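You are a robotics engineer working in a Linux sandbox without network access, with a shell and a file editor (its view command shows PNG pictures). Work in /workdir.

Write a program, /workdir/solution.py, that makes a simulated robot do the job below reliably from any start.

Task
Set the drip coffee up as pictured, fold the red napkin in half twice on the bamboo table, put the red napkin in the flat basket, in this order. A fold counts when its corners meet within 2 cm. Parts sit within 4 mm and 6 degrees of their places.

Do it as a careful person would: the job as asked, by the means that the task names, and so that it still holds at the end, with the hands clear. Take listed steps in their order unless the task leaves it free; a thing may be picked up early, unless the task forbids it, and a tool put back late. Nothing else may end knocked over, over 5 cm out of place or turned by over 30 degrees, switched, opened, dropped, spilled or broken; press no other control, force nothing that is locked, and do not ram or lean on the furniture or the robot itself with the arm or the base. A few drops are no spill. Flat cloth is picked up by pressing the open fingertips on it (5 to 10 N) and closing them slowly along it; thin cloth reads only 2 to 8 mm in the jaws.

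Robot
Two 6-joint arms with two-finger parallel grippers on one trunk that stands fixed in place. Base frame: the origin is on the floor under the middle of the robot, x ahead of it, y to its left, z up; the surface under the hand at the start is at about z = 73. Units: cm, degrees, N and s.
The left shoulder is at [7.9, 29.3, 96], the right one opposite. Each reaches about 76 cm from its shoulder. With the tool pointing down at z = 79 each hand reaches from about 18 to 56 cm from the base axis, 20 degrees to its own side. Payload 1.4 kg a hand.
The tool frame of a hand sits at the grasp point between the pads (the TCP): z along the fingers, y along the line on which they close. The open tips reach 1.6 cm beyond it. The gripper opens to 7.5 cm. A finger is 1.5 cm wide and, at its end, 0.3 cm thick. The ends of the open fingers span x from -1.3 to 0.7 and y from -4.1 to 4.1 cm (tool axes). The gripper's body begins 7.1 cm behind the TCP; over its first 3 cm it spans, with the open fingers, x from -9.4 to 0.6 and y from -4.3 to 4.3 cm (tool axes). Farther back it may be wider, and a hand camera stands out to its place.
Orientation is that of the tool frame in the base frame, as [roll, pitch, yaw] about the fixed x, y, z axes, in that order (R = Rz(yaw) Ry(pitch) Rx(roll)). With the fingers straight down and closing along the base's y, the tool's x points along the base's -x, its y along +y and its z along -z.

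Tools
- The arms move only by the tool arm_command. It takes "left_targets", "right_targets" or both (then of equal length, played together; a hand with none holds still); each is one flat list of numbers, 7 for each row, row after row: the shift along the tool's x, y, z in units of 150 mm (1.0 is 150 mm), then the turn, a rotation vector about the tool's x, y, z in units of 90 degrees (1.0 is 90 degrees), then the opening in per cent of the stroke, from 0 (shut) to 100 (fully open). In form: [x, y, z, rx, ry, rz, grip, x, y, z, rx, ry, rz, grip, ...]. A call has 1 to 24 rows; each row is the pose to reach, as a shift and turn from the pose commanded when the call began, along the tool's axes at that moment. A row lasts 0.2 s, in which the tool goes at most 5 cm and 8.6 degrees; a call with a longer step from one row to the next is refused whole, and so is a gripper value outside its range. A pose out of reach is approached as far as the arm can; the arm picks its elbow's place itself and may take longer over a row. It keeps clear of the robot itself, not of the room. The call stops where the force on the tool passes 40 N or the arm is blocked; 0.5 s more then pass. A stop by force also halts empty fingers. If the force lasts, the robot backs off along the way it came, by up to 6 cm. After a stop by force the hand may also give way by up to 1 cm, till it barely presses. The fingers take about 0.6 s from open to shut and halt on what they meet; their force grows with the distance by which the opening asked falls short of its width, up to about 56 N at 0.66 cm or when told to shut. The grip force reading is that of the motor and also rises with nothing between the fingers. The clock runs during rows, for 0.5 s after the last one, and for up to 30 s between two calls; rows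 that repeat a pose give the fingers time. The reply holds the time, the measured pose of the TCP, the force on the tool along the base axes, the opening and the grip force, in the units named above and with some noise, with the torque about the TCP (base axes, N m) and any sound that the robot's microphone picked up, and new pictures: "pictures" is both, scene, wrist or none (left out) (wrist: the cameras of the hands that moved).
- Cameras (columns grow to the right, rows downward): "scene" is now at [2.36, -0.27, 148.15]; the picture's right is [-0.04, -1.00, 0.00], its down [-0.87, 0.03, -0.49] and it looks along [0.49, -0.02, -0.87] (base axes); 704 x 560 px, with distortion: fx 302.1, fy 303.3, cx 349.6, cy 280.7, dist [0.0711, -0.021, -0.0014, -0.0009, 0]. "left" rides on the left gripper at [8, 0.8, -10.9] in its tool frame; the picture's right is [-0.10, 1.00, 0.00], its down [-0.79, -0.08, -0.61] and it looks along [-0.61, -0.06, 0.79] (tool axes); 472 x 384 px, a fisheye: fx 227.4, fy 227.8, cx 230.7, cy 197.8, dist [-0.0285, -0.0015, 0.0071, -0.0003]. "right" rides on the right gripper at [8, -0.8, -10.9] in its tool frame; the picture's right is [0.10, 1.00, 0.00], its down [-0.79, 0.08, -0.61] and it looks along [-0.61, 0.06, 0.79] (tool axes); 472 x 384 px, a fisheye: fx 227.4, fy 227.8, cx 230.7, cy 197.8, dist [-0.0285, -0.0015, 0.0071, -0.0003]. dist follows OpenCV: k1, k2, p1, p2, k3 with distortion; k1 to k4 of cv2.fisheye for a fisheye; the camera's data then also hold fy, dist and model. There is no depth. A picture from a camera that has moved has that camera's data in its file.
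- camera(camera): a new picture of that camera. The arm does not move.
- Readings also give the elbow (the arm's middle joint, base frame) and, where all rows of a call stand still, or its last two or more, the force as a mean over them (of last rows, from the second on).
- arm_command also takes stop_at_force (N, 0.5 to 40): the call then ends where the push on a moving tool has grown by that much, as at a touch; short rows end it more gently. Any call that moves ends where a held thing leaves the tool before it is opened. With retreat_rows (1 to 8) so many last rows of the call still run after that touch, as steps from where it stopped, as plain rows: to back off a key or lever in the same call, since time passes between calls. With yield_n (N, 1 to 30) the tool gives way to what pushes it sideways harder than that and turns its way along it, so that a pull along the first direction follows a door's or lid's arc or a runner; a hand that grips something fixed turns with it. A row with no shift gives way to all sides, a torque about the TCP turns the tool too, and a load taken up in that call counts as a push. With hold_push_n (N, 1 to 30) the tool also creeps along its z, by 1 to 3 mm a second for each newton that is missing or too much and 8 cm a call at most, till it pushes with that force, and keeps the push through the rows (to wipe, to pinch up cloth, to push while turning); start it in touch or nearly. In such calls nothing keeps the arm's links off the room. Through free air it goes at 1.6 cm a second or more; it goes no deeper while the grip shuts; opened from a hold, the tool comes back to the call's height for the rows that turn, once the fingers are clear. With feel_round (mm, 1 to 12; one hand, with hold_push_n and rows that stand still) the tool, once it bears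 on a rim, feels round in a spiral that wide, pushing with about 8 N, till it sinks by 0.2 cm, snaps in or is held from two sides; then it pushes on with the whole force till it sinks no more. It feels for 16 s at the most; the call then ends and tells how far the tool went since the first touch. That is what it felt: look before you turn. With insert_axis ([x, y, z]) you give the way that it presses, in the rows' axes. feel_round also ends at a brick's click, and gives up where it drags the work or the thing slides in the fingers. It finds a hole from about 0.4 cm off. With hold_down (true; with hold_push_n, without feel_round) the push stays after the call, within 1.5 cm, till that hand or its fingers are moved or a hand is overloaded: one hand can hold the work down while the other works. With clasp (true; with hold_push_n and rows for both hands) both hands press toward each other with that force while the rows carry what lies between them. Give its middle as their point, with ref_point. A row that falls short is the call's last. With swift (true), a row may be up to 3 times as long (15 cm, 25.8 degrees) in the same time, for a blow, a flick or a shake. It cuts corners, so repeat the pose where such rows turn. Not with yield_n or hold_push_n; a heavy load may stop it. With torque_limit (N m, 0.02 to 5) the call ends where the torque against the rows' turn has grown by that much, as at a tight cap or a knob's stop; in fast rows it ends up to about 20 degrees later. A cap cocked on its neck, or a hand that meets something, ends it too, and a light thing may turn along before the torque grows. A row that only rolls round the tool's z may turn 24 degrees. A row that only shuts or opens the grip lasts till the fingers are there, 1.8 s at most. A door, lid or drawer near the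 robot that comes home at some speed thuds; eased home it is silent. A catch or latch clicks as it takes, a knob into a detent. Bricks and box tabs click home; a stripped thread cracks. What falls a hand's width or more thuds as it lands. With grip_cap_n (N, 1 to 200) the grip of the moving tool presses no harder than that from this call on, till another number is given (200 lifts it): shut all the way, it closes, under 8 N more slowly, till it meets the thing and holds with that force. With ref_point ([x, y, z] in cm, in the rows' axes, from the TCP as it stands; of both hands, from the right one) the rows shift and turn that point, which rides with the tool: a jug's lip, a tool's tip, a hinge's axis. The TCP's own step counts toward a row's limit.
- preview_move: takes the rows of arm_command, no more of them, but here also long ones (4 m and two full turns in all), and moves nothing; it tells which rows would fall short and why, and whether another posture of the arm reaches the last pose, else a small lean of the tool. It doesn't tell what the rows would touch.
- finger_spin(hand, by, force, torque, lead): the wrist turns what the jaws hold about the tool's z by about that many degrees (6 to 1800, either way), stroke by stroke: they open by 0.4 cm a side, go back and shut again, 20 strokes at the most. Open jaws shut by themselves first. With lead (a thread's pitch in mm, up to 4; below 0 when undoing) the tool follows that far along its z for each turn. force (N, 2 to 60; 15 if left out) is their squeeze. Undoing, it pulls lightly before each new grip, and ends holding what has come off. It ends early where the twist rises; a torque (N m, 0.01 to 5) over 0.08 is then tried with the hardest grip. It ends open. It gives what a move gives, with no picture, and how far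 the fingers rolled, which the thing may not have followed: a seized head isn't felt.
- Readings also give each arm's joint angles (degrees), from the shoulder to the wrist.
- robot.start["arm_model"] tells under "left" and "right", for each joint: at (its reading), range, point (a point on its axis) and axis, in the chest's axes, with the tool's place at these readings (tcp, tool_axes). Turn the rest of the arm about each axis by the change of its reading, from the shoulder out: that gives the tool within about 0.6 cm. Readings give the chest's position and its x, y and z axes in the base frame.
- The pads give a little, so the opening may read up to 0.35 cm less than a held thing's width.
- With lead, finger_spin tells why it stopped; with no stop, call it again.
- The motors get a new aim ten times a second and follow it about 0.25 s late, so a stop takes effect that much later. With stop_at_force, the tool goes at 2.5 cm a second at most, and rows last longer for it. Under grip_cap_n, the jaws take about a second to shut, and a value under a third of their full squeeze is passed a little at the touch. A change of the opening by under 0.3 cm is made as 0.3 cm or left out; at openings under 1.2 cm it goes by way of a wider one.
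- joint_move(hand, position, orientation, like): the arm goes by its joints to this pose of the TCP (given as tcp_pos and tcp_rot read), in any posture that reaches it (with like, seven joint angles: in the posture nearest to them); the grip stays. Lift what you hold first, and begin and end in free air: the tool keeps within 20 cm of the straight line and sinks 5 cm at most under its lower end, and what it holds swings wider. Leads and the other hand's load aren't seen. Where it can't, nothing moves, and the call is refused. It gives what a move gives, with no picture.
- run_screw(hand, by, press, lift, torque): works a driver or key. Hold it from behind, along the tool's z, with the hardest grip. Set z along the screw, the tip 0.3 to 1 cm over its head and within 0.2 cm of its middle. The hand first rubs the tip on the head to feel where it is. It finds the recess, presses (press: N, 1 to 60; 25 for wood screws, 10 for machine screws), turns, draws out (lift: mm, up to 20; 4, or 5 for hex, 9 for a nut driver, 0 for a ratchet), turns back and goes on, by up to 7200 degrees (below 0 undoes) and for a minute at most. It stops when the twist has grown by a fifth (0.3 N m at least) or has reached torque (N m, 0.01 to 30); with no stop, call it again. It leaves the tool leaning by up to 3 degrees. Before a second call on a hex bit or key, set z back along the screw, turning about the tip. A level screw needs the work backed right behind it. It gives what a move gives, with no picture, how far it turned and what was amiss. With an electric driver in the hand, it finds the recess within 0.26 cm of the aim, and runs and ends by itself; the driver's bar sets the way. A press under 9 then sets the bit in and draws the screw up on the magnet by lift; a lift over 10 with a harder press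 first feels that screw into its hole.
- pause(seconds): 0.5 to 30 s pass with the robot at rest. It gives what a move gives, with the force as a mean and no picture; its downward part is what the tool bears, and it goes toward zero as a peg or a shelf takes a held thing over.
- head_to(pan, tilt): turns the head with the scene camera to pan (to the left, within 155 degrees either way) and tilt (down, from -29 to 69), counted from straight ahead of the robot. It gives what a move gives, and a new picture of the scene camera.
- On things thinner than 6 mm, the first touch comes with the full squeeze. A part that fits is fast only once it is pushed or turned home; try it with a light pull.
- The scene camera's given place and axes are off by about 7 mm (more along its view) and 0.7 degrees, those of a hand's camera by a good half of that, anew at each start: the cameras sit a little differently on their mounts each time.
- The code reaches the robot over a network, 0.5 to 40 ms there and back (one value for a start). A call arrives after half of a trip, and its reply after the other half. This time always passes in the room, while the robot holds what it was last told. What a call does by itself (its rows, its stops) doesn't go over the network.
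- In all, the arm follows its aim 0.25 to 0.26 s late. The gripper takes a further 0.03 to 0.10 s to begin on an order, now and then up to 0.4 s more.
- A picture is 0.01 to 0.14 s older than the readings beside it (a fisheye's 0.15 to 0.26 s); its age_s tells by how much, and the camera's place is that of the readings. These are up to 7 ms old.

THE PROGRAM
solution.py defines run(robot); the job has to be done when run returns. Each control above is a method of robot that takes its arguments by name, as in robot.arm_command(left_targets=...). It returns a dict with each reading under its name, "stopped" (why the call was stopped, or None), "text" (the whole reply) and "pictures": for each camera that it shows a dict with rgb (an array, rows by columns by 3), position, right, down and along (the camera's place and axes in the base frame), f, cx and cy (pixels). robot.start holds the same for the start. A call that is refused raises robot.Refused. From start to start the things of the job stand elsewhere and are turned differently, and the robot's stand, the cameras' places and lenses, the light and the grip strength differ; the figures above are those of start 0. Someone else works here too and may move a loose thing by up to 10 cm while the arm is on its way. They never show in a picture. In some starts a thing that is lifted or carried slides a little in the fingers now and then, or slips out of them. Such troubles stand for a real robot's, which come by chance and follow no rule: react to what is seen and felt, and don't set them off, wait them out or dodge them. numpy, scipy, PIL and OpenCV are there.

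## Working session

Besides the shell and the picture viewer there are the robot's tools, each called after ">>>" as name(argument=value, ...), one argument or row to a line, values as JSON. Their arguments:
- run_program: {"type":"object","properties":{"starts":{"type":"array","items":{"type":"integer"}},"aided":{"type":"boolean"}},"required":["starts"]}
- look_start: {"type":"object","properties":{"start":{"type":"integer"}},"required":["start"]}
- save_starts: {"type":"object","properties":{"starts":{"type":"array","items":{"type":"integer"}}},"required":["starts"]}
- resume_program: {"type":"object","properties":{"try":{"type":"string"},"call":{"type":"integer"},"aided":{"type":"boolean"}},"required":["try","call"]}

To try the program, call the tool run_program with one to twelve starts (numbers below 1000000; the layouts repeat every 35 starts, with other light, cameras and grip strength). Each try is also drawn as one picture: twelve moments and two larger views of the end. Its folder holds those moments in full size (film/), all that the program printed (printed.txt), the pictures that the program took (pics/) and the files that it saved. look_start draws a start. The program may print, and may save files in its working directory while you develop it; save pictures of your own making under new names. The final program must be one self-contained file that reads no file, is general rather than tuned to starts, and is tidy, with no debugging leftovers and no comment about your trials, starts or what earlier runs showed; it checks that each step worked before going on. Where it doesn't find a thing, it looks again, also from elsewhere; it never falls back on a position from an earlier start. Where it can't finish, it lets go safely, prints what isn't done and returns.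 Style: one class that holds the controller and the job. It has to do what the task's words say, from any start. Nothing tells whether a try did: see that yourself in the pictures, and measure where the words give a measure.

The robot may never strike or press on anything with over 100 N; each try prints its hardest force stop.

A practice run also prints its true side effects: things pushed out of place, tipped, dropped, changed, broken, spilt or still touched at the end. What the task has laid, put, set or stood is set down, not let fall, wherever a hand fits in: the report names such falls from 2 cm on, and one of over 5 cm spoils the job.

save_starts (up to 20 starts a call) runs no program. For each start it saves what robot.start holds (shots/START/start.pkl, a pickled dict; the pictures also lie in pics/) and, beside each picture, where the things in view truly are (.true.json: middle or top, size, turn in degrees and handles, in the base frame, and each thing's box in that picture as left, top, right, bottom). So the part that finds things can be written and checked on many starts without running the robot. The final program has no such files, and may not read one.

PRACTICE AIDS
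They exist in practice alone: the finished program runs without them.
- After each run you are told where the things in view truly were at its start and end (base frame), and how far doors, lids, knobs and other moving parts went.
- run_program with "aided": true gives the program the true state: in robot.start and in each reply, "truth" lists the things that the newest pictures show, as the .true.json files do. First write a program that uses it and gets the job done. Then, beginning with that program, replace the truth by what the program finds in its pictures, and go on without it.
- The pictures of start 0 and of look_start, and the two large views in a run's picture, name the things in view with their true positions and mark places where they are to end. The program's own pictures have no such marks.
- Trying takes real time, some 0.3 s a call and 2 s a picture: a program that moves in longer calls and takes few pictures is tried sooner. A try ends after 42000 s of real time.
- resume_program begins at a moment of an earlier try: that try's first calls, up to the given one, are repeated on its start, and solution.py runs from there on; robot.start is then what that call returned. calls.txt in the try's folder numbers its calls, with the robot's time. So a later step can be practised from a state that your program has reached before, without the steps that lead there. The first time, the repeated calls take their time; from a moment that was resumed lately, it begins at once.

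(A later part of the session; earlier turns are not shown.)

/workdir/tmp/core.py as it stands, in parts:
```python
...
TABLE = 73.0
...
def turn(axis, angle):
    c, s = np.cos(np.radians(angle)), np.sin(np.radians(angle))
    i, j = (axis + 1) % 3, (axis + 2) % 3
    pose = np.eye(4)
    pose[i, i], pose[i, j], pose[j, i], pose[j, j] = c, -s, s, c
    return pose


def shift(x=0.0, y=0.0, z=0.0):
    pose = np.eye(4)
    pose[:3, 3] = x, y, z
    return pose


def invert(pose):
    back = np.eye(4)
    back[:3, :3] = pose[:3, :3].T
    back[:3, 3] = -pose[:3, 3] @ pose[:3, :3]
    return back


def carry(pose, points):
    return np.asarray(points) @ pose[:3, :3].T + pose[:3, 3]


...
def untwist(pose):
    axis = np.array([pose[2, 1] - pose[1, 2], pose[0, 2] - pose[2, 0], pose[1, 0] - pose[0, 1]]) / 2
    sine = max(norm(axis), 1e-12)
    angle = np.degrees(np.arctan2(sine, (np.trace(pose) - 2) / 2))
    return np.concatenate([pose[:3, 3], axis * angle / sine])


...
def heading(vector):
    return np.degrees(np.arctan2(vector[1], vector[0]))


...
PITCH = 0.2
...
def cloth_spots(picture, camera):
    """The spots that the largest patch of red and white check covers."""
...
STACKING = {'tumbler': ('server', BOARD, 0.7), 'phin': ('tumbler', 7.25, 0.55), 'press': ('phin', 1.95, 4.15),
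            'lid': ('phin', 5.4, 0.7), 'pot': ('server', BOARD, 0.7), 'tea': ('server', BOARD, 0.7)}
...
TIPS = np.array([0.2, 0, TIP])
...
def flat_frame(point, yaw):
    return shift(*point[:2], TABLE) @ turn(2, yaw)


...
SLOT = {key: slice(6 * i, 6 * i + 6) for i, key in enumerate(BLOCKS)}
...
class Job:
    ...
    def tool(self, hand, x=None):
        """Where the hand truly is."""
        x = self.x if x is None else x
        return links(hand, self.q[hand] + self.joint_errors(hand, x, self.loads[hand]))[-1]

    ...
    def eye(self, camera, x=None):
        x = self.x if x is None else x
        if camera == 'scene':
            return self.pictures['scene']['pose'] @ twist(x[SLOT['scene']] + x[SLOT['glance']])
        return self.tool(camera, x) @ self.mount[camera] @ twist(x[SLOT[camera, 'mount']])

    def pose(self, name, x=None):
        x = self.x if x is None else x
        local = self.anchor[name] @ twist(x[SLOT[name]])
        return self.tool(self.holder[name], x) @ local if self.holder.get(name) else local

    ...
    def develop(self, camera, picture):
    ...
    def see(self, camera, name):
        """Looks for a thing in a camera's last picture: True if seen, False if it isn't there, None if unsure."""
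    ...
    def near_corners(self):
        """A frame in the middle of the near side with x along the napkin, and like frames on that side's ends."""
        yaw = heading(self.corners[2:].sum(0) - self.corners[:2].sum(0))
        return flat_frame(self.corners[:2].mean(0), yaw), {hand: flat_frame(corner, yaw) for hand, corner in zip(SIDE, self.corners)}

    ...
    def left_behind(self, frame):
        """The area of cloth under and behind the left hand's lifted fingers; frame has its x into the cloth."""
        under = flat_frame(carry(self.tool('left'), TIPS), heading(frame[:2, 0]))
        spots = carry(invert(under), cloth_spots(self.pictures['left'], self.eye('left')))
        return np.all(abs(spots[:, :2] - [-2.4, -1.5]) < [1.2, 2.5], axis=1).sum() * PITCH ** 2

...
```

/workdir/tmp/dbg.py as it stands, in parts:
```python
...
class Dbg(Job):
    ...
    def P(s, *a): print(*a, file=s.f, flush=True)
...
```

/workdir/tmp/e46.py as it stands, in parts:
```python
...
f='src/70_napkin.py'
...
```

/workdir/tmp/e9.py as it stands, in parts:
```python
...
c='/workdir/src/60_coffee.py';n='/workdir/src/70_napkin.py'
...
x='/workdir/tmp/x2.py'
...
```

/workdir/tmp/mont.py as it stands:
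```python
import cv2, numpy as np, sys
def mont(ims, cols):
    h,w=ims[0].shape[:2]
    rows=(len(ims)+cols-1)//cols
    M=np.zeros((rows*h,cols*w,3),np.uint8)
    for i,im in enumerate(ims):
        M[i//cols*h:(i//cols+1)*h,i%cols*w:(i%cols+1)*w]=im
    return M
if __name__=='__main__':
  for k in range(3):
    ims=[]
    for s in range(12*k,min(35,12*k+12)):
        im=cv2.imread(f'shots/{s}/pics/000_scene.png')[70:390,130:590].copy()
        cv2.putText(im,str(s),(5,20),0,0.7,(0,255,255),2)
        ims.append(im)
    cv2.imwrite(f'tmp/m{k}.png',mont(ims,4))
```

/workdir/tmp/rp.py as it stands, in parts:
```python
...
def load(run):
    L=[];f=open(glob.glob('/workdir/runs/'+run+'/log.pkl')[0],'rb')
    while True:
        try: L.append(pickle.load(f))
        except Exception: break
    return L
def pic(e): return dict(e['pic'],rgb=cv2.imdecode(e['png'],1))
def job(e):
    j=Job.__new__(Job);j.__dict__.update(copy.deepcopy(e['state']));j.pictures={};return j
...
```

```bash
cd /workdir/tmp; sed -n '1,22p;205,247p' ../runs/042_start864/out.txt | cut -c1-175; python3 rp.py 042_start864 server 2 110 1r 2r 2 3 4r 4
```

```text
{'hang': 1}
#1 t4 w9 begin>find_napkin>survey>park>travel l 15 [21.93 40.91 99.96] lag [-0.1  -0.06 -0.05] F [-0.8, -0.9, -0.3] gap 7.5 0.0 
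#2 t6 w16 begin>find_napkin>survey>park>travel r 10 [ 22.11 -40.99 100.08] lag [ 0.06 -0.04  0.08] F [0.8, -1.2, 1.2] gap 7.5 0.1 
  obs0 s  
#4 t13 w43 make_room>slide_server>grasp>travel r 1 [ 22.11 -40.98 100.05] lag [ 0.01  0.02 -0.  ] F [-0.4, -0.1, -0.2] gap 7.5 0.0 
  obs1 r  ser:48 bas:76  | tumbler off [-15.57   5.08  -1.19] tilt 0.1 ERR [ 0.07 -0.02 -0.04] ttilt 0
#6 t20 w64 make_room>slide_server>grasp>travel r 27 [ 63.29 -23.07  81.2 ] lag [-0.16 -0.09  0.18] F [-1.8, -0.6, 0.1] gap 6.29 0.1 
  obs2 r  ser!39/44 tea?41 bas:66  | tumbler off [-15.58   5.07  -1.19] tilt 0.1 ERR [ 0.06 -0.03 -0.03] ttilt 0
#7 t23 w74 make_room>slide_server>grasp r 11 [ 63.42 -23.52  76.36] lag [0.04 0.11 0.32] F [-0.3, 0.4, -0.2] gap 6.29 0.2 
  obs3 r  ser!42/49 tea?8 bas:71  | tumbler off [-15.58   5.07  -1.18] tilt 0.1 ERR [ 0.07 -0.03 -0.03] ttilt 0
#8 t24 w79 make_room>slide_server>grasp>nudge r 3 [ 63.53 -23.78  75.83] lag [0.06 0.18 0.37] F [-0.7, -0.4, -0.1] gap 6.29 0.2 
  obs4 r  ser!46/44 tea:58 bas:66  | tumbler off [-15.52   5.01  -1.19] tilt 0.1 ERR [ 0.13 -0.08 -0.04] ttilt 0
#9 t25 w86 make_room>slide_server>grasp>nudge r 3 [ 63.48 -23.65  75.83] lag [0.16 0.19 0.4 ] F [0.6, -0.3, 1.7] gap 6.29 0.1 
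  obs5 r  ser!40/49 tea:53 bas:71  | tumbler off [-15.51   5.    -1.19] tilt 0.1 ERR [ 0.14 -0.1  -0.04] ttilt 0
#10 t26 w91 make_room>slide_server>grasp>nudge r 3 [ 63.47 -23.79  75.81] lag [0.12 0.21 0.4 ] F [-1.2, 0.6, 0.9] gap 6.29 0.1 
  obs6 r  ser!39/35 tea:61 bas:80  | tumbler off [-15.51   4.99  -1.19] tilt 0.1 ERR [ 0.15 -0.1  -0.04] ttilt 0
#11 t28 w97 make_room>slide_server>grasp>nudge r 3 [ 63.43 -23.79  75.83] lag [0.06 0.23 0.4 ] F [-1.5, -0.3, 0.3] gap 6.29 0.1 
  obs7 r  ser!35/37 tea:91 bas:71  | tumbler off [-15.5    4.99  -1.19] tilt 0.1 ERR [ 0.15 -0.01 -0.04] ttilt 0
#12 t29 w104 make_room>slide_server>grasp>nudge r 3 [ 63.5  -23.76  75.83] lag [0.11 0.28 0.41] F [-1.1, 0.3, 0.0] gap 6.29 0.0 
>> the server is not between the fingers
#14 t36 w123 survey>park>travel r 27 [ 22.26 -40.99  99.99] lag [0.17 0.02 0.01] F [-0.6, 0.4, -0.5] gap 6.29 0.0 
  obs8 s  ser:95 phi:77 lid:96 tea:84 pre:84 pot:59 tum:40 bas:95  | tumbler off [-15.51   5.    -1.19] tilt 0.1 ERR [ 0.14  0.   -0.04] ttilt 0
#126 t299 w1073 set_down>nudge r 3 [ 71.32 -21.51  78.48] lag [-0.7  -0.1  -1.71] F [2.3, 0.0, -1.8] gap 4.06 35.0 
  obs90 r  ser?44 pot:82 tum?36  | pot off [-0.27  0.04  1.56] tilt 0.4 ERR [1.57 0.25 0.19] ttilt 2
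#127 t300 w1080 set_down>nudge r 3 [ 71.16 -21.47  79.67] lag [-0.51 -0.07 -0.65] F [-4.4, 0.3, -1.2] gap 4.06 34.1 
  obs91 r  ser?37 pot:77 tum?16  | pot off [-0.18  0.08  0.61] tilt 1.2 ERR [ 1.49  0.29 -0.36] ttilt 1
#128 t302 w1087 set_down>nudge r 3 [ 71.3  -21.43  78.73] lag [-0.69  0.12 -1.33] F [2.1, 0.7, -2.1] gap 4.06 33.4 
  obs92 r  ser?45 pot:82 tum:41  | pot off [-0.66  1.02  0.89] tilt 1.7 ERR [ 0.83  1.21 -0.58] ttilt 1
#129 t303 w1094 set_down>nudge r 3 [ 70.85 -20.56  79.  ] lag [-0.38 -0.   -0.77] F [-4.0, 0.3, 0.6] gap 4.06 34.7 
  obs93 r  ser?23 pot:79 tum:41  | pot off [-0.07  0.31  1.25] tilt 0.3 ERR [ 0.76  1.31 -0.62] ttilt 2
#130 t304 w1103 set_down>nudge r 6 [ 71.35 -21.24  79.35] lag [-0.48  0.12 -0.87] F [-0.9, 0.0, -1.1] gap 4.06 34.3 
  obs94 r  ser?22 pot:88 tum:48  | pot off [0.05 0.03 0.69] tilt 0.2 ERR [ 0.78  1.33 -0.57] ttilt 2
#131 t306 w1110 set_down>nudge r 6 [ 71.46 -21.52  78.79] lag [-0.41  0.1  -0.52] F [-1.0, -0.2, -1.3] gap 4.06 33.8 
  obs95 r  ser?22 pot:68 tum:43  | pot off [ 0.29 -0.02  0.31] tilt 0.4 ERR [ 0.7   1.37 -0.46] ttilt 2
#132 t308 w1120 set_down>nudge r 6 [ 71.67 -21.57  78.4 ] lag [-0.19  0.05 -0.13] F [-0.6, 0.4, 0.0] gap 4.06 33.7 
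  obs96 r  ser?25 pot:75 tum?29  | pot off [0.24 0.03 0.25] tilt 1.2 ERR [ 0.42  1.41 -0.62] ttilt 2
#133 t310 w1129 set_down>nudge r 3 [ 71.55 -21.55  78.32] lag [-0.01  0.1   0.31] F [-2.9, 0.7, -0.9] gap 4.06 34.1 
#134 t312 w1137 set_down>let_go>fingers r 5 [ 71.41 -21.59  77.77] lag [-0.15  0.08 -0.22] F [-2.6, 0.7, 0.5] gap 4.46 0.0 
  obs97 r  ser?23 pot:75 tum?22  | pot off [ 0.08 -0.05  0.06] tilt 1.8 ERR [ 0.32  1.27 -0.7 ] ttilt 0
#135 t313 w1142 set_down>let_go>fingers r 4 [ 71.65 -21.52  77.9 ] lag [0.17 0.07 0.1 ] F [1.6, 0.5, 0.1] gap 5.36 0.1 
  obs98 r  ser:47 pot!39/44 tum?21  | pot off [ 0.24 -0.23  0.04] tilt 1.5 ERR [ 0.48  1.12 -0.72] ttilt 0
#136 t315 w1149 set_down>let_go>withdraw r 8 [ 70.01 -23.22  81.45] lag [-0.1   0.1  -0.79] F [0.1, 0.8, -1.0] gap 5.36 0.1 
>> the pot does not sit in its place
#138 t322 w1164 survey>park>travel r 27 [ 22.09 -40.74  99.85] lag [ 0.12  0.06 -0.15] F [1.7, -1.2, 1.5] gap 5.36 0.1 
  obs99 s  ser:97 phi:58 lid:96 tea:71 pot:31/58 tum?37 bas:57  | pot off [ 0.16 -0.79  0.09] tilt 6.9 ERR [ 0.42  0.34 -0.69] ttilt 0
  obs100 r  phi:55 pot:46 tum:54  | pot off [-0.07 -0.72  0.4 ] tilt 6.7 ERR [ 0.16  0.42 -0.38] ttilt 0
#141 t331 w1190 set_aside>take>grasp>travel r 30 [ 71.71 -22.59  83.63] lag [-0.01 -0.12  0.21] F [-0.1, 0.1, 0.2] gap 6.26 0.0 
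  obs101 r  ser:56 pot:35/68 tum?21  | pot off [ 0.38 -0.97  0.35] tilt 1.4 ERR [ 0.62  0.38 -0.42] ttilt 0
#142 t333 w1200 set_aside>take>grasp r 9 [ 71.36 -22.11  78.78] lag [ 0.02 -0.05  0.18] F [-0.8, -0.2, 0.6] gap 6.26 0.1 
  obs102 r  ser:54 pot:68 tum?7  | pot off [ 0.45 -0.97  0.36] tilt 1.3 ERR [ 0.67  0.39 -0.41] ttilt 0
#143 t335 w1206 set_aside>take>grasp>nudge r 6 [ 71.72 -22.    78.21] lag [ 0.   -0.03  0.24] F [-1.6, 0.0, 0.1] gap 6.26 0.0 
#144 t337 w1212 set_aside>take>grasp>fingers r 4 [ 71.72 -21.96  77.82] lag [ 0.01 -0.01 -0.14] F [-1.1, 0.0, 0.1] gap 4.56 0.0 
#145 t338 w1220 set_aside>take>grasp>fingers r 3 [ 71.73 -21.96  77.84] lag [ 0.03 -0.04 -0.1 ] F [-0.7, -0.9, 0.6] gap 4.03 30.8 
  obs103 r  ser:51 pot:63 tum?5  | pot off [-0.31 -0.91  0.83] tilt 1.6 ERR [ 0.61  0.35 -0.34] ttilt 3
#146 t340 w1229 set_aside>take r 6 [ 71.03 -22.05  78.21] lag [-0.63 -0.03 -1.53] F [2.2, 0.5, -1.0] gap 4.03 30.5 
  obs104 r  tea:52 pot:92 bas:73  | pot off [-33.1    4.74   0.21] tilt 0.7 ERR [ 0.01 -0.75  0.04] ttilt 5
#147 t345 w1256 set_aside>stand>travel r 23 [ 38.13 -16.32  77.68] lag [-0.27 -0.13 -0.28] F [-0.3, 0.3, -0.5] gap 4.03 30.2 
  obs105 r  ser:100 tea:58 pot:85 bas:78  | pot off [-33.08   4.67  -1.  ] tilt 1.3 ERR [ 0.01 -0.81  0.04] ttilt 5
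#148 t347 w1264 set_aside>stand>nudge r 6 [ 38.12 -16.36  76.5 ] lag [-0.17 -0.05 -0.13] F [-0.7, -0.5, 1.0] gap 4.03 30.1 
#149 t350 w1270 set_aside>stand>let_go>fingers r 5 [ 38.3  -16.27  76.57] lag [-0.01  0.01 -0.08] F [-0.3, 0.3, 0.0] gap 4.62 0.1 
  obs106 r  tea:52 pot:79 bas:63  | pot off [-33.11   4.67  -1.16] tilt 1.0 ERR [ 0.1  -0.72 -0.03] ttilt 0
#150 t351 w1275 set_aside>stand>let_go>fingers r 4 [ 38.32 -16.29  76.55] lag [-0.    0.   -0.08] F [-0.3, 0.1, -0.6] gap 5.42 0.1 
  obs107 r  ser:64 tea:65 pot:50 bas:66  | pot off [-33.11   4.67  -1.17] tilt 1.2 ERR [ 0.09 -0.72 -0.04] ttilt 0
#151 t353 w1282 set_aside>stand>let_go>withdraw r 8 [ 36.46 -17.02  80.8 ] lag [ 0.18 -0.01 -0.1 ] F [1.3, 0.8, -0.1] gap 5.42 0.0 
>> there is no room to handle the pot
```

View /workdir/tmp/a.png

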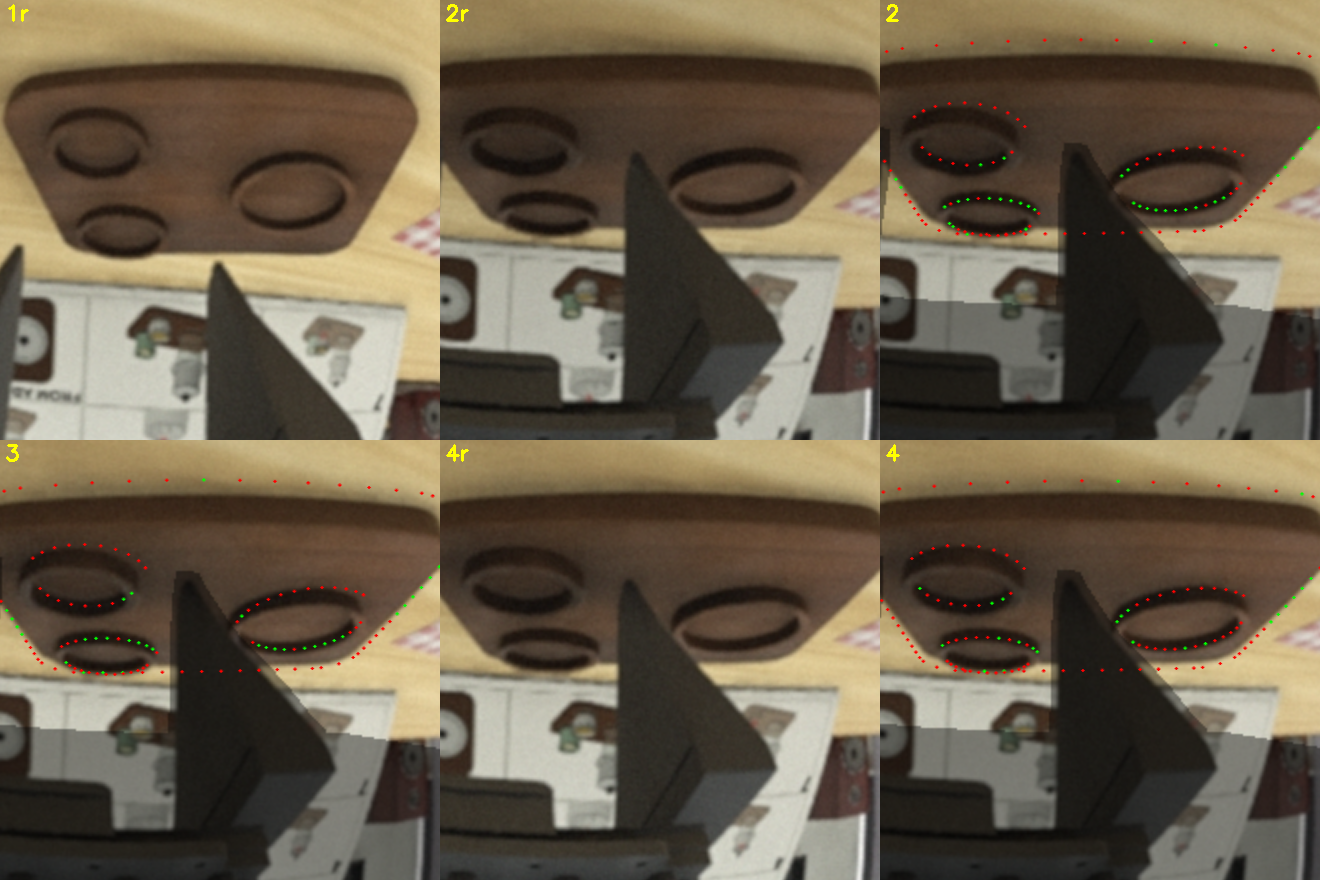

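```bash
cd /workdir/tmp; grep -n "def best_offset" -A26 ../src/30_vision.py; cat > g1.py <<'E'
from rp import *
L=load('042_start864')
for i in (1,2):
  for k in (1,2,4,9):
    e=L[1];j=job(e);j.tilts={};j.spread=j.spread*k;e=L[i];j2=job(e)
    j.q,j.loads,j.sense,j.reading=j2.q,j2.loads,j2.sense,j2.reading
    p=j.develop('right',pic(e));S=[];f=c.fit_edges
    def fe(*a): r=f(*a);S.append(r[1]);return r
    c.fit_edges=fe;t0=j.tool('right');s0=j.pose('server');r=j.see('right','server');c.fit_edges=f
    print(i,k,r,np.round(S,2),'tool moved',untwist(invert(t0)@j.tool('right')),'server',untwist(invert(s0)@j.pose('server')),'off',j.x[SLOT['right','offset']])
print(L[1]['state']['truth']['coffee server'],job(L[1]).pose('server')[:3,3])
E
python3 g1.py
```

```text
180:def best_offset(picture, pose, edges, spread):
181-    """The offset of the best match among those that the pose's covariance allows."""
182-    middle = carry(pose, edges[:, :3].mean(0))
183-    lever = np.hstack([pose[:3, :3], pose[:3, :3] @ np.cross(edges[:, :3].mean(0), np.eye(3)) * np.pi / 180])
184-    spread = lever @ spread @ lever.T + 0.05 ** 2 * np.eye(3)
185-    optics = derive(lambda point: project(picture, point), middle, range(3))[1]
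186-    flat = optics @ spread @ optics.T
187-    variances, axes = np.linalg.eigh(flat)
188-    limits = np.minimum(3.5 * np.sqrt(variances) + 1, 70)
189-    grid = np.array(list(itertools.product(*(np.arange(-(k // 1.3), k // 1.3 + 1) * 1.3 for k in limits))))
190-    offsets = grid @ (spread @ optics.T @ np.linalg.solve(flat, axes)).T
191-    score = match(picture, pose, edges, offsets, 1.5) - 0.008 * (grid ** 2 / (variances + 1)).sum(1)
192-    return offsets[np.argmax(score)]
193-
194-
195-def nearest_edges(picture, pose, edges, span):
196-    """For each edge point: where the picture shows it, its normal and whether it was found."""
197-    pixels, normals, widths = in_picture(picture, pose, edges)
198-    steps = np.arange(-span, span + 0.01, 0.5)
199-    value = strength(picture, edges, pixels + steps[:, None, None] * normals, normals * widths[:, None])
200-    best = np.clip(np.argmax(value * np.exp(-0.5 * (steps[:, None] / span) ** 2), 0), 1, len(steps) - 2)
201-    before, peak, after = (value[best + k, np.arange(len(edges))] for k in (-1, 0, 1))
202-    offset = 0.5 * (before - after) / np.minimum(before - 2 * peak + after, -1e-6)
203-    found = (peak > 0.07) & (abs(offset) < 1.5) & (sample(picture['clear'], pixels) > 0.9)
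204-    return pixels + (steps[best] + 0.5 * np.clip(offset, -1.5, 1.5))[:, None] * normals, normals, found
205-
206-
1 1 True [0.48] tool moved [-0.92  1.13 -0.81 -1.49 -1.61 -0.82] server [ 0.08  0.24 -0.   -0.01  0.    0.01] off [ 0.8  -0.66  0.23 -0.66 -1.1  -0.1 ]
1 2 True [0.48] tool moved [-0.96  1.15 -0.82 -1.27 -1.87 -0.71] server [ 0.1   0.38 -0.   -0.02  0.    0.1 ] off [ 0.89 -0.78  0.49 -1.12 -0.83  0.09]
1 4 True [0.96] tool moved [-1.15  1.36 -0.75 -0.04 -3.5  -0.18] server [ 0.25  1.24 -0.   -0.06  0.02  0.54] off [ 1.45 -1.42  2.17 -4.24  0.69  1.07]
1 9 True [0.93] tool moved [-1.23  1.44 -0.72  0.3  -3.95 -0.29] server [ 0.28  1.41 -0.   -0.07  0.02  0.6 ] off [ 1.66 -1.53  2.51 -4.99  1.14  1.13]
2 1 False [0.44 0.56] tool moved [0. 0. 0. 0. 0. 0.] server [0. 0. 0. 0. 0. 0.] off [0. 0. 0. 0. 0. 0.]
2 2 True [0.49] tool moved [-1.08  1.05 -0.81 -1.33 -2.09 -1.51] server [ 0.11  0.5  -0.   -0.02  0.    0.1 ] off [ 0.83 -0.83  0.67 -1.47 -0.94 -0.77]
2 4 True [0.55] tool moved [-1.14  1.17 -0.75 -0.88 -2.55 -1.09] server [ 0.16  0.72 -0.   -0.03  0.01  0.24] off [ 1.05 -0.95  1.07 -2.34 -0.39 -0.17]
2 9 True [0.56] tool moved [-1.16  1.22 -0.72 -0.72 -2.72 -0.92] server [ 0.17  0.79 -0.   -0.03  0.01  0.29] off [ 1.14 -0.97  1.2  -2.65 -0.18  0.08]
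{'name': 'coffee server', 'centre': [66.7, -19.1, 73.9], 'size': [17.0, 13.6, 1.9], 'yaw': -71.0, 'tilt': 0, 'foot_top_z': [73.0, 74.9]} [ 65.68 -18.08  72.99]
```

```bash
cd /workdir/tmp; cat > g2.py <<'E'
from rp import *
rng=np.random.default_rng(0);R={}
for d in sorted(glob.glob('/workdir/runs/042*')):
    L=load(d.split('/')[-1]);seen=set()
    for e in L:
        st=e['state'];name=[n for n in STACKING if n not in st['placed']]
        if not name or not e['where'].endswith('take>grasp>travel') or name[0] in seen: continue
        name=name[0];seen.add(name)
        if name not in('pot','tea'): continue
        j=job(e);j.tilts={};p=j.develop(e['cam'],pic(e));f=c.fit_edges;A=j.anchor[name].copy();x=j.x.copy();P=j.spread.copy()
        for k in range(9):
            S=[]
            def fe(*a): r=f(*a);S.append(r[1]);return r
            a=rng.uniform(0,360);j.anchor[name]=shift(*(turn(2,a)[:2,0]*rng.uniform(2.5,7)*(k>0)))@A;j.x=x.copy();j.spread=P.copy()
            c.fit_edges=fe;j.see(e['cam'],name);c.fit_edges=f
            if S: R.setdefault((name,k>0),[]).append(S[0])
            if len(S)>1: R.setdefault((name,2),[]).append(S[1])
for k,v in R.items(): print(k,len(v),np.round(np.sort(v)[-14:],2))
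E
python3 g2.py
```

```text
('pot', False) 12 [0.62 0.64 0.65 0.65 0.67 0.69 0.71 0.71 0.71 0.73 0.74 0.74]
('pot', True) 96 [0.27 0.27 0.27 0.28 0.3  0.31 0.32 0.34 0.35 0.35 0.37 0.38 0.39 0.52]
('pot', 2) 95 [0.69 0.7  0.71 0.71 0.72 0.72 0.72 0.73 0.74 0.76 0.76 0.76 0.78 0.82]
('tea', False) 12 [0.69 0.7  0.71 0.71 0.73 0.73 0.74 0.74 0.76 0.78 0.8  0.82]
('tea', True) 96 [0.22 0.22 0.22 0.22 0.22 0.22 0.26 0.26 0.26 0.27 0.27 0.29 0.33 0.33]
('tea', 2) 95 [0.71 0.71 0.73 0.73 0.73 0.73 0.76 0.76 0.76 0.78 0.78 0.8  0.8  0.82]
```

```bash
cd /workdir/tmp; cp -r ../src src_v20; cat > g3.py <<'E'
from seq import *
for d in sorted(glob.glob('/workdir/runs/04[67]*')):
    L=load(d.split('/')[-1]);E=[e for e in L if e['where'].endswith('second_fold>lead') and e['cam']=='left']
    if not E: continue
    out=[]
    for e in E[:2]:
        j=job(e);j.develop('left',pic(e));fr=j.near_corners()[1]['left'];out.append('%.2f lean %.0f'%(j.left_behind(fr),np.degrees(np.arccos(-j.tool('left')[2,2]))))
    print(d[-14:],out)
E
python3 g3.py; cat mock.py | head -80; grep -n "def ease" -A42 ../src/45_cloth.py
```

```text
/046_start1001 ['0.00 lean 36', '7.00 lean 29']
/046_start1003 ['0.00 lean 36', '0.00 lean 29']
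/046_start1004 ['9.48 lean 29', '11.80 lean 28']
s/046_start981 ['0.00 lean 37', '0.00 lean 30']
s/046_start982 ['0.00 lean 25', '5.40 lean 29']
s/046_start985 ['0.00 lean 31', '11.68 lean 30']
s/046_start986 ['1.92 lean 42', '11.76 lean 29']
s/046_start987 ['1.12 lean 46', '6.76 lean 31']
s/046_start989 ['0.00 lean 30', '4.28 lean 29']
s/046_start992 ['0.24 lean 43', '10.80 lean 30']
s/046_start996 ['0.00 lean 30', '4.64 lean 29']
s/046_start997 ['0.00 lean 30', '0.00 lean 28']
/047_start1016 ['0.00 lean 34', '4.44 lean 8']
/047_start1020 ['0.00 lean 29', '5.00 lean 8']
/047_start1021 ['0.04 lean 43', '6.28 lean 6']
/047_start1024 ['0.00 lean 29', '2.48 lean 8']
/047_start1031 ['0.00 lean 29', '3.12 lean 8']
/047_start1032 ['0.00 lean 29', '4.20 lean 7']
/047_start1038 ['0.00 lean 37', '9.76 lean 8']
/047_start1039 ['0.00 lean 30', '5.28 lean 8']
/047_start1040 ['0.00 lean 28', '2.80 lean 7']
# kinematic dry run of the napkin steps on layouts: worst joint leeway, hand-hand room, clearance
import sys,traceback
from plan2 import *
import core,re
src=open('/workdir/tmp/x2.py').read();V=eval(re.search(r'^V=(.*)$',src,re.M)[1]);core.V=V
def rpy(T):
    R=T[:3,:3];return [np.degrees(np.arctan2(R[2,1],R[2,2])),np.degrees(-np.arcsin(R[2,0])),np.degrees(np.arctan2(R[1,0],R[0,0]))]
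class Fake:
    Refused=KeyError
    def __init__(s,P):
        s.P=P;s.T={h:tool_pose([22,-41*SIDE[h],100],-20*SIDE[h]) for h in SIDE};s.g={h:7.5 for h in SIDE};s.t=0;s.w={};s.start=s.rep();s.n=0
    def rep(s):
        r={'stopped':None,'text':'','clock':s.t,'pictures':{h:dict(position=[0,0,0],right=[1,0,0],down=[0,1,0],along=[0,0,1]) for h in (*SIDE,'scene')}}
        for h in SIDE: r.update({h+'_tcp_pos':s.T[h][:3,3],h+'_tcp_rot':rpy(s.T[h]),h+'_finger_gap':max(s.g[h],.2),h+'_joint angles':[0]*7,h+'_force':[0,0,0],h+'_moment':[0,0,0]})
        return r
    def arm_command(s,left_targets=None,right_targets=None,**o):
        R={h:np.reshape(t,(-1,7)) for h,t in (('left',left_targets),('right',right_targets)) if t};T0=dict(s.T);s.n+=1
        w='>'.join(f.name for f in traceback.extract_stack() if f.name in Job.__dict__ and f.name not in('play','glide','go'))
        for i in range(len(next(iter(R.values())))):
            s.t+=.2
            for h,r in R.items():
                T=T0[h]@twist(r[i,:6]*np.repeat([15,90],3));d=untwist(invert(s.T[h])@T)
                if 'hold_push_n' not in o: assert norm(d[:3])<5 and norm(d[3:])<8.6,(w,d)
                if 'hold_push_n' in o: T=T@shift(z=max(carry(T,TIPS)[2]-73.1,0)/-T[2,2])
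                s.T[h]=T;s.g[h]=r[i,6]*.075
                if V.get('vv') and h=='right' and 'second_fold>re' in w: print(w,carry(T,TIPS),np.array(rpy(T)),'%.1f %.1f'%(clearance([T],s.g[h],s.P,('table','basket')),room_between(s.T)),min(s.P,key=lambda n:clearance([T],s.g[h],{n:s.P[n]})))
                m=s.w.setdefault(w.split('>')[0],{})
                for k,v in ((h[0]+'lee',leeway(h,T)),(h[0]+'clr',clearance([T],s.g[h],s.P,('table','basket'))),('room',room_between(s.T))):
                    if v<m.get(k,(99,))[0]: m[k]=(v,w.split('>',1)[-1])
        return s.rep()
    def joint_move(s,**k): return s.rep()
    def head_to(s,**k): return s.rep()
class M(Job):
    def P(s,*a): pass
    def observe(s,*a): return set(FOUND)
    def spot_corner(s,h,f,*a): return np.zeros(3)
    spot_edges=spot_corner
    def lever(s,*a): return 0
    left_behind=lever
    def find_napkin(s):
        s.survey();s.k=getattr(s,'k',-1)+1
        if s.k in(1,2) :
            F=s.last[0];B=carry(F,[7,15,0])[0]-max(V['far'],s.edge+18)
            C=carry(F,[[0,15,0],[0,-15,0],[15,-15,0],[15,15,0]] if s.k==1 else [[0,15-B,0],[0,-B,0],[15,-B,0],[15,15-B,0]])
            s.corners=cloth_corners(C,s.yaw)[0]
        s.cloth=s.corners
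        return np.array([15,15])
    def swivel(s,a,b):
        Job.swivel(s,a,b);s.corners=carry(b@invert(a),s.corners);s.yaw=heading(b[:2,0]);s.note_+=' sw%s'%b[:2,3]
    def share_in_basket(s): s.find_napkin();s.q_=getattr(s,'q_',-1)+1;return s.q_
    def draw_back(s,f,w):
        Job.draw_back(s,f,w)
        if w: s.last=strip_site(s.poses(),s.edge,s.corners[:,1].max()),0
    def fit_open_napkin(s): s.put('napkin',flat_frame(s.corners.mean(0),0),[0]*6)
    def say(s,t,hands): s.note_=getattr(s,'note_','')+' '+t+str([s.tilts[h].round() for h in hands]).replace(' ','').replace('.','')
    def track(s,f,d,side,*a):
        if side<0: s.say('a',SIDE)
        Job.track(s,f,d,side,*a)
    def pressed(s,f,*a): s.say('p',f);s.at=carry(s.tool(list(f)[0]),TIPS)
    def touch(s,aims,*a): Job.touch(s,aims,*a);s.say('t',aims)
    def open_toward(s,hands,*a):
        s.say('',hands);Job.open_toward(s,hands,*a)
        if s.k>=2: s.corners=s.corners+(carry(s.tool(list(hands)[0]),TIPS)-s.at)*[1,1,0]
def dry(k,steps=None,v=False):
    P,C,edge=world(k);f=Fake(P);j=M(f);j.x[:]=0;j.missed=set();j.corners=C;j.edge=edge
    for n in FOUND: j.put(n,P[n],[0]*6)
    j.fixtures['card']=P['card'];out=''
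    for st in steps or ('first_fold','second_fold','stow')[:2+V['stow']]:
        try: j.find_napkin();getattr(j,st)()
        except Exception: traceback.print_exc();break
        st=st;out+=' | '+st[:5]+' '+' '.join('%s %.1f %s'%(k,*x) for k,x in f.w.get(st,{}).items() if x[0]<(2 if 'lee' in k else .3))
        if v and st[0]=='f': out+=' at %s th%.0f'%(j.last[0][:2,3],heading(j.last[0][:2,1]))
    print(k,'t%.0f n%d'%(f.t,f.n),out,j.note_.replace('array','').replace('(','').replace(')',''),flush=True)
if __name__=='__main__':
    for a in sys.argv[1:]:
        if '=' in a: exec('V[%r]=%s'%tuple(a.split('=',1)))
        elif a.endswith('.py'): exec(open(a).read())
        else: dry(int(a),v=True)
17:def ease(aims, poses, guesses=None, level=(), fixed=None, gap=0.0, upright=10, onward=(0, 0, 0)):
18-    """For each hand's spot and yaw, the tool's pose with the least swing, lean and roll that reach it with ease.
19-
20-    Also returns these tilts. The hands in level keep both fingertips equally high. fixed holds the pose of a hand that stays.
21-    """
22-    def unpack(values):
23-        tilts = {hand: tilt * [1, 1, hand not in level] for hand, tilt in zip(aims, values.reshape(-1, 3))}
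24-        return {hand: tips_pose(spot, yaw + tilts[hand][0], *tilts[hand][1:]) for hand, (spot, yaw) in aims.items()}, tilts
25-
26-    def faults(values):
27-        tools, tilts = unpack(values)
28-        both = {**(fixed or {}), **tools}
29-        parts = [[1.7 * max(margin - room_between(both), 0) if len(both) > 1 else 0]]
30-        for hand, tilt in tilts.items():
31-            parts += [(tilt - [0, upright, 0]) / ([15, 10, 1] if hand in level else [30, 40, 30]), strains(hand, shift(*onward) @ tools[hand], gap, poses)]
32-        return np.concatenate(parts)
33-
34-    margin = 1.8 + 0.15 * max(np.ptp([spot for spot, _ in aims.values()], axis=0).max() - 14, 0)
35-    starts = [np.ravel([(guesses or {}).get(hand, (0, upright, 0)) for hand in aims]), np.tile([0, 30, 0], len(aims))]
36-    fits = [least_squares(faults, start + 0.1, x_scale=10, ftol=0.01, max_nfev=15) for start in starts]
37-    return unpack(min(fits, key=lambda fit: fit.cost).x)
38-
39-
40-def gathering(pose, way, start, gap, step, follow):
41-    """The pose and gap of a hand that has gone from one gap to another on cloth that lies toward way.
42-
43-    It follows by a share of the change, so that the inner finger stays, and rolls to keep the outer one a step lower.
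44-    """
45-    pivot = shift(*carry(pose, TIPS) + way * gap / 2) @ turn(2, heading(way))
46-    roll = np.degrees(step / max(start + 0.3, 1.5) - step / max(gap + 0.3, 1.5))
47-    return shift(*way * (start - gap) * follow) @ pivot @ turn(1, roll) @ invert(pivot) @ pose, gap
48-
49-
50-def flat_frame(point, yaw):
51-    return shift(*point[:2], TABLE) @ turn(2, yaw)
52-
53-
54-def line_aims(frame, x, z, width, facings):
55-    """Each hand's spot and yaw for holding the ends of a line, x ahead of its frame and z over it."""
56-    return {hand: (carry(frame, [x, -SIDE[hand] * width / 2, z]), heading(frame[:2, 0]) + 90 * facing)
57-            for hand, facing in facings.items()}
58-
59-
```

```bash
cd /workdir/tmp; cat > g4.py <<'E'
from seq import *
ims=[]
for k in ['046_start996','046_start1004','045_start969','046_start986','046_start987','047_start1020']:
    L=load(k)
    for cam in ('left','right'):
        e=[e for e in L if e['where'].endswith('second_fold>lead') and e['cam']==cam][0]
        im=pic(e)['rgb'][...,::-1];im=cv2.resize(im[20:300,70:400][::-1,::-1],(400,340),interpolation=cv2.INTER_CUBIC);cv2.putText(im,'%s %s'%(k[-4:],cam),(3,14),0,.5,(0,255,255),2);ims.append(im)
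cv2.imwrite('a.png',mont(ims,4))
E
python3 g4.py
```

```text
(no output)
```

View /workdir/tmp/a.png

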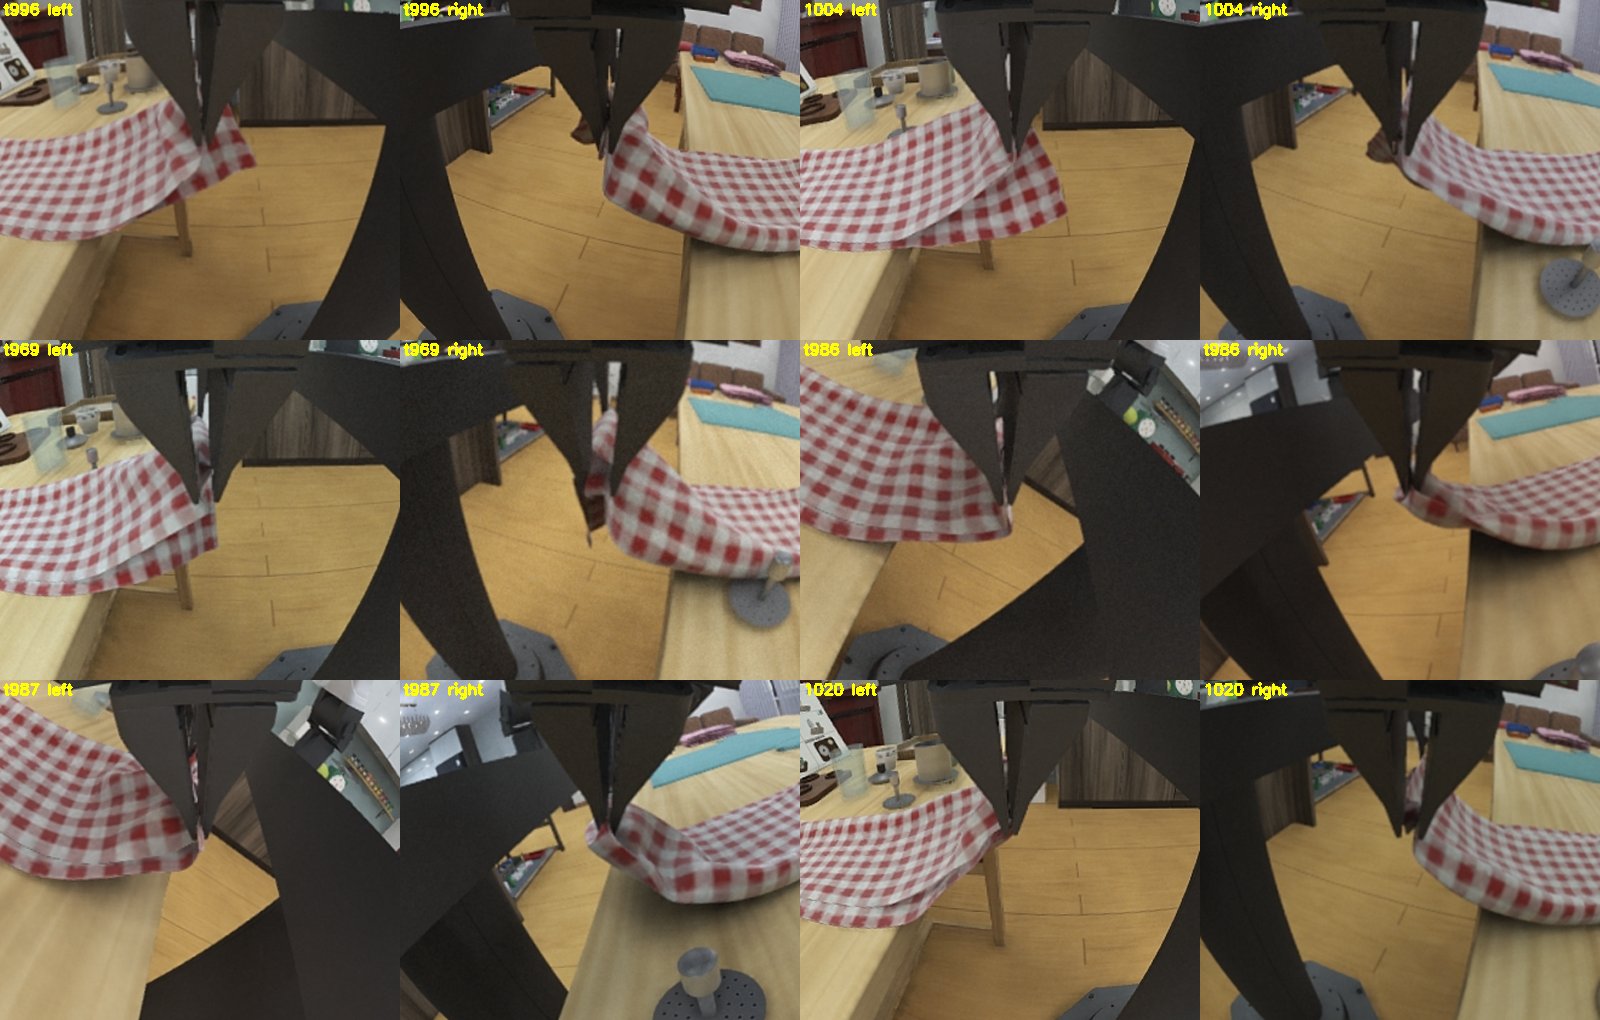

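```bash
cd /workdir/tmp; grep -n "def cloth_spots" -A26 ../src/3*.py | cut -d- -f3- ; cat > g3.py <<'E'
from seq import *
for d in sorted(glob.glob('/workdir/runs/04[567]*')):
    L=load(d.split('/')[-1]);E=[e for e in L if e['where'].endswith(('second_fold>lead','take_open_corner')) and e['cam']=='left']
    if not E: continue
    out=[]
    for e in E[:2]:
        j=job(e);p=j.develop('left',pic(e));fr=j.near_corners()[1]['left'];tips=carry(j.tool('left'),TIPS)
        sp=cloth_spots(p,shift(z=TABLE-tips[2])@j.eye('left'));sp=carry(invert(flat_frame(tips,heading(fr[:2,0]))),sp)
        out.append('%.2f'%(np.all(abs(sp[:,:2]-[-2,0])<[1.2,4],axis=1).sum()*PITCH**2))
    print(d[-4:],out,end='; ')
E
python3 g3.py
```

```text
../src/35_search.py:67:def cloth_spots(picture, camera):
    """The spots that the largest patch of red and white check covers."""
    planes, clear = from_above(picture, camera)
    light, blue, red = np.moveaxis(planes, 2, 0)
    pink = (blue + 0.7 * red > 0.135) & (light + 1.5 * red > 0.35) & clear
    check = cv2.blur((pink & (red > 0.08)).astype(np.float32), (11, 11)) > 0.2
    mask = pink & (cv2.dilate(check.astype(np.uint8), np.ones((13, 13), np.uint8)) > 0)
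    count, labels = cv2.connectedComponents(mask.astype(np.uint8))
    return GRID[labels == 1 + np.argmax(np.bincount(labels[mask] - 1, minlength=1))] if count > 1 else GRID[:0, 0]


def cloth_corners(spots, yaw):
    """The corners of a patch, counter-clockwise from the near left as seen along yaw, and its frame."""
    (x, y), _, angle = cv2.minAreaRect(spots[:, :2].astype(np.float32))
    frame = shift(x, y, TABLE) @ turn(2, yaw + (angle - yaw + 45) % 90 - 45)
    return spots[np.argmax(carry(invert(frame), spots)[:, :2] @ np.sign(CORNERS[:, :2]).T, axis=0)], frame


def table_edge(picture, camera, y):
    """How far ahead the table begins near y."""
    light = np.median(from_above(picture, camera)[0][:, abs(GRID[0, :, 1] - y) < 22, 0], axis=1)[:150]
    return GRID[3 + np.argmax((light[6:] - light[:-6]) * light[6:] ** 2), 0, 0]
t946 ['0.00', '0.00']; t947 ['0.00', '11.60']; t950 ['0.00', '0.12']; t951 ['0.00', '0.68']; t952 ['0.00', '0.00']; t957 ['0.00', '0.00']; t961 ['0.00', '0.00']; t962 ['0.00', '0.40']; t966 ['0.00', '0.00']; t969 ['0.00', '3.28']; 1001 ['0.00', '0.00']; 1003 ['0.00', '0.00']; 1004 ['3.60', '0.00']; t981 ['0.00', '0.00']; t982 ['0.00', '0.00']; t985 ['0.00', '0.00']; t986 ['0.00', '0.84']; t987 ['0.00', '0.00']; t989 ['0.00', '0.00']; t992 ['0.00', '0.00']; t996 ['0.00', '0.00']; t997 ['0.00', '0.00']; 1016 ['0.00', '0.00']; 1020 ['0.00', '0.00']; 1021 ['0.00', '0.00']; 1022 ['0.00']; 1024 ['0.00', '0.00']; 1031 ['0.00', '0.00']; 1032 ['0.00', '0.00']; 1038 ['0.00', '0.00']; 1039 ['0.00', '0.00']; 1040 ['0.00', '0.00']; 1042 ['0.00']; 
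```

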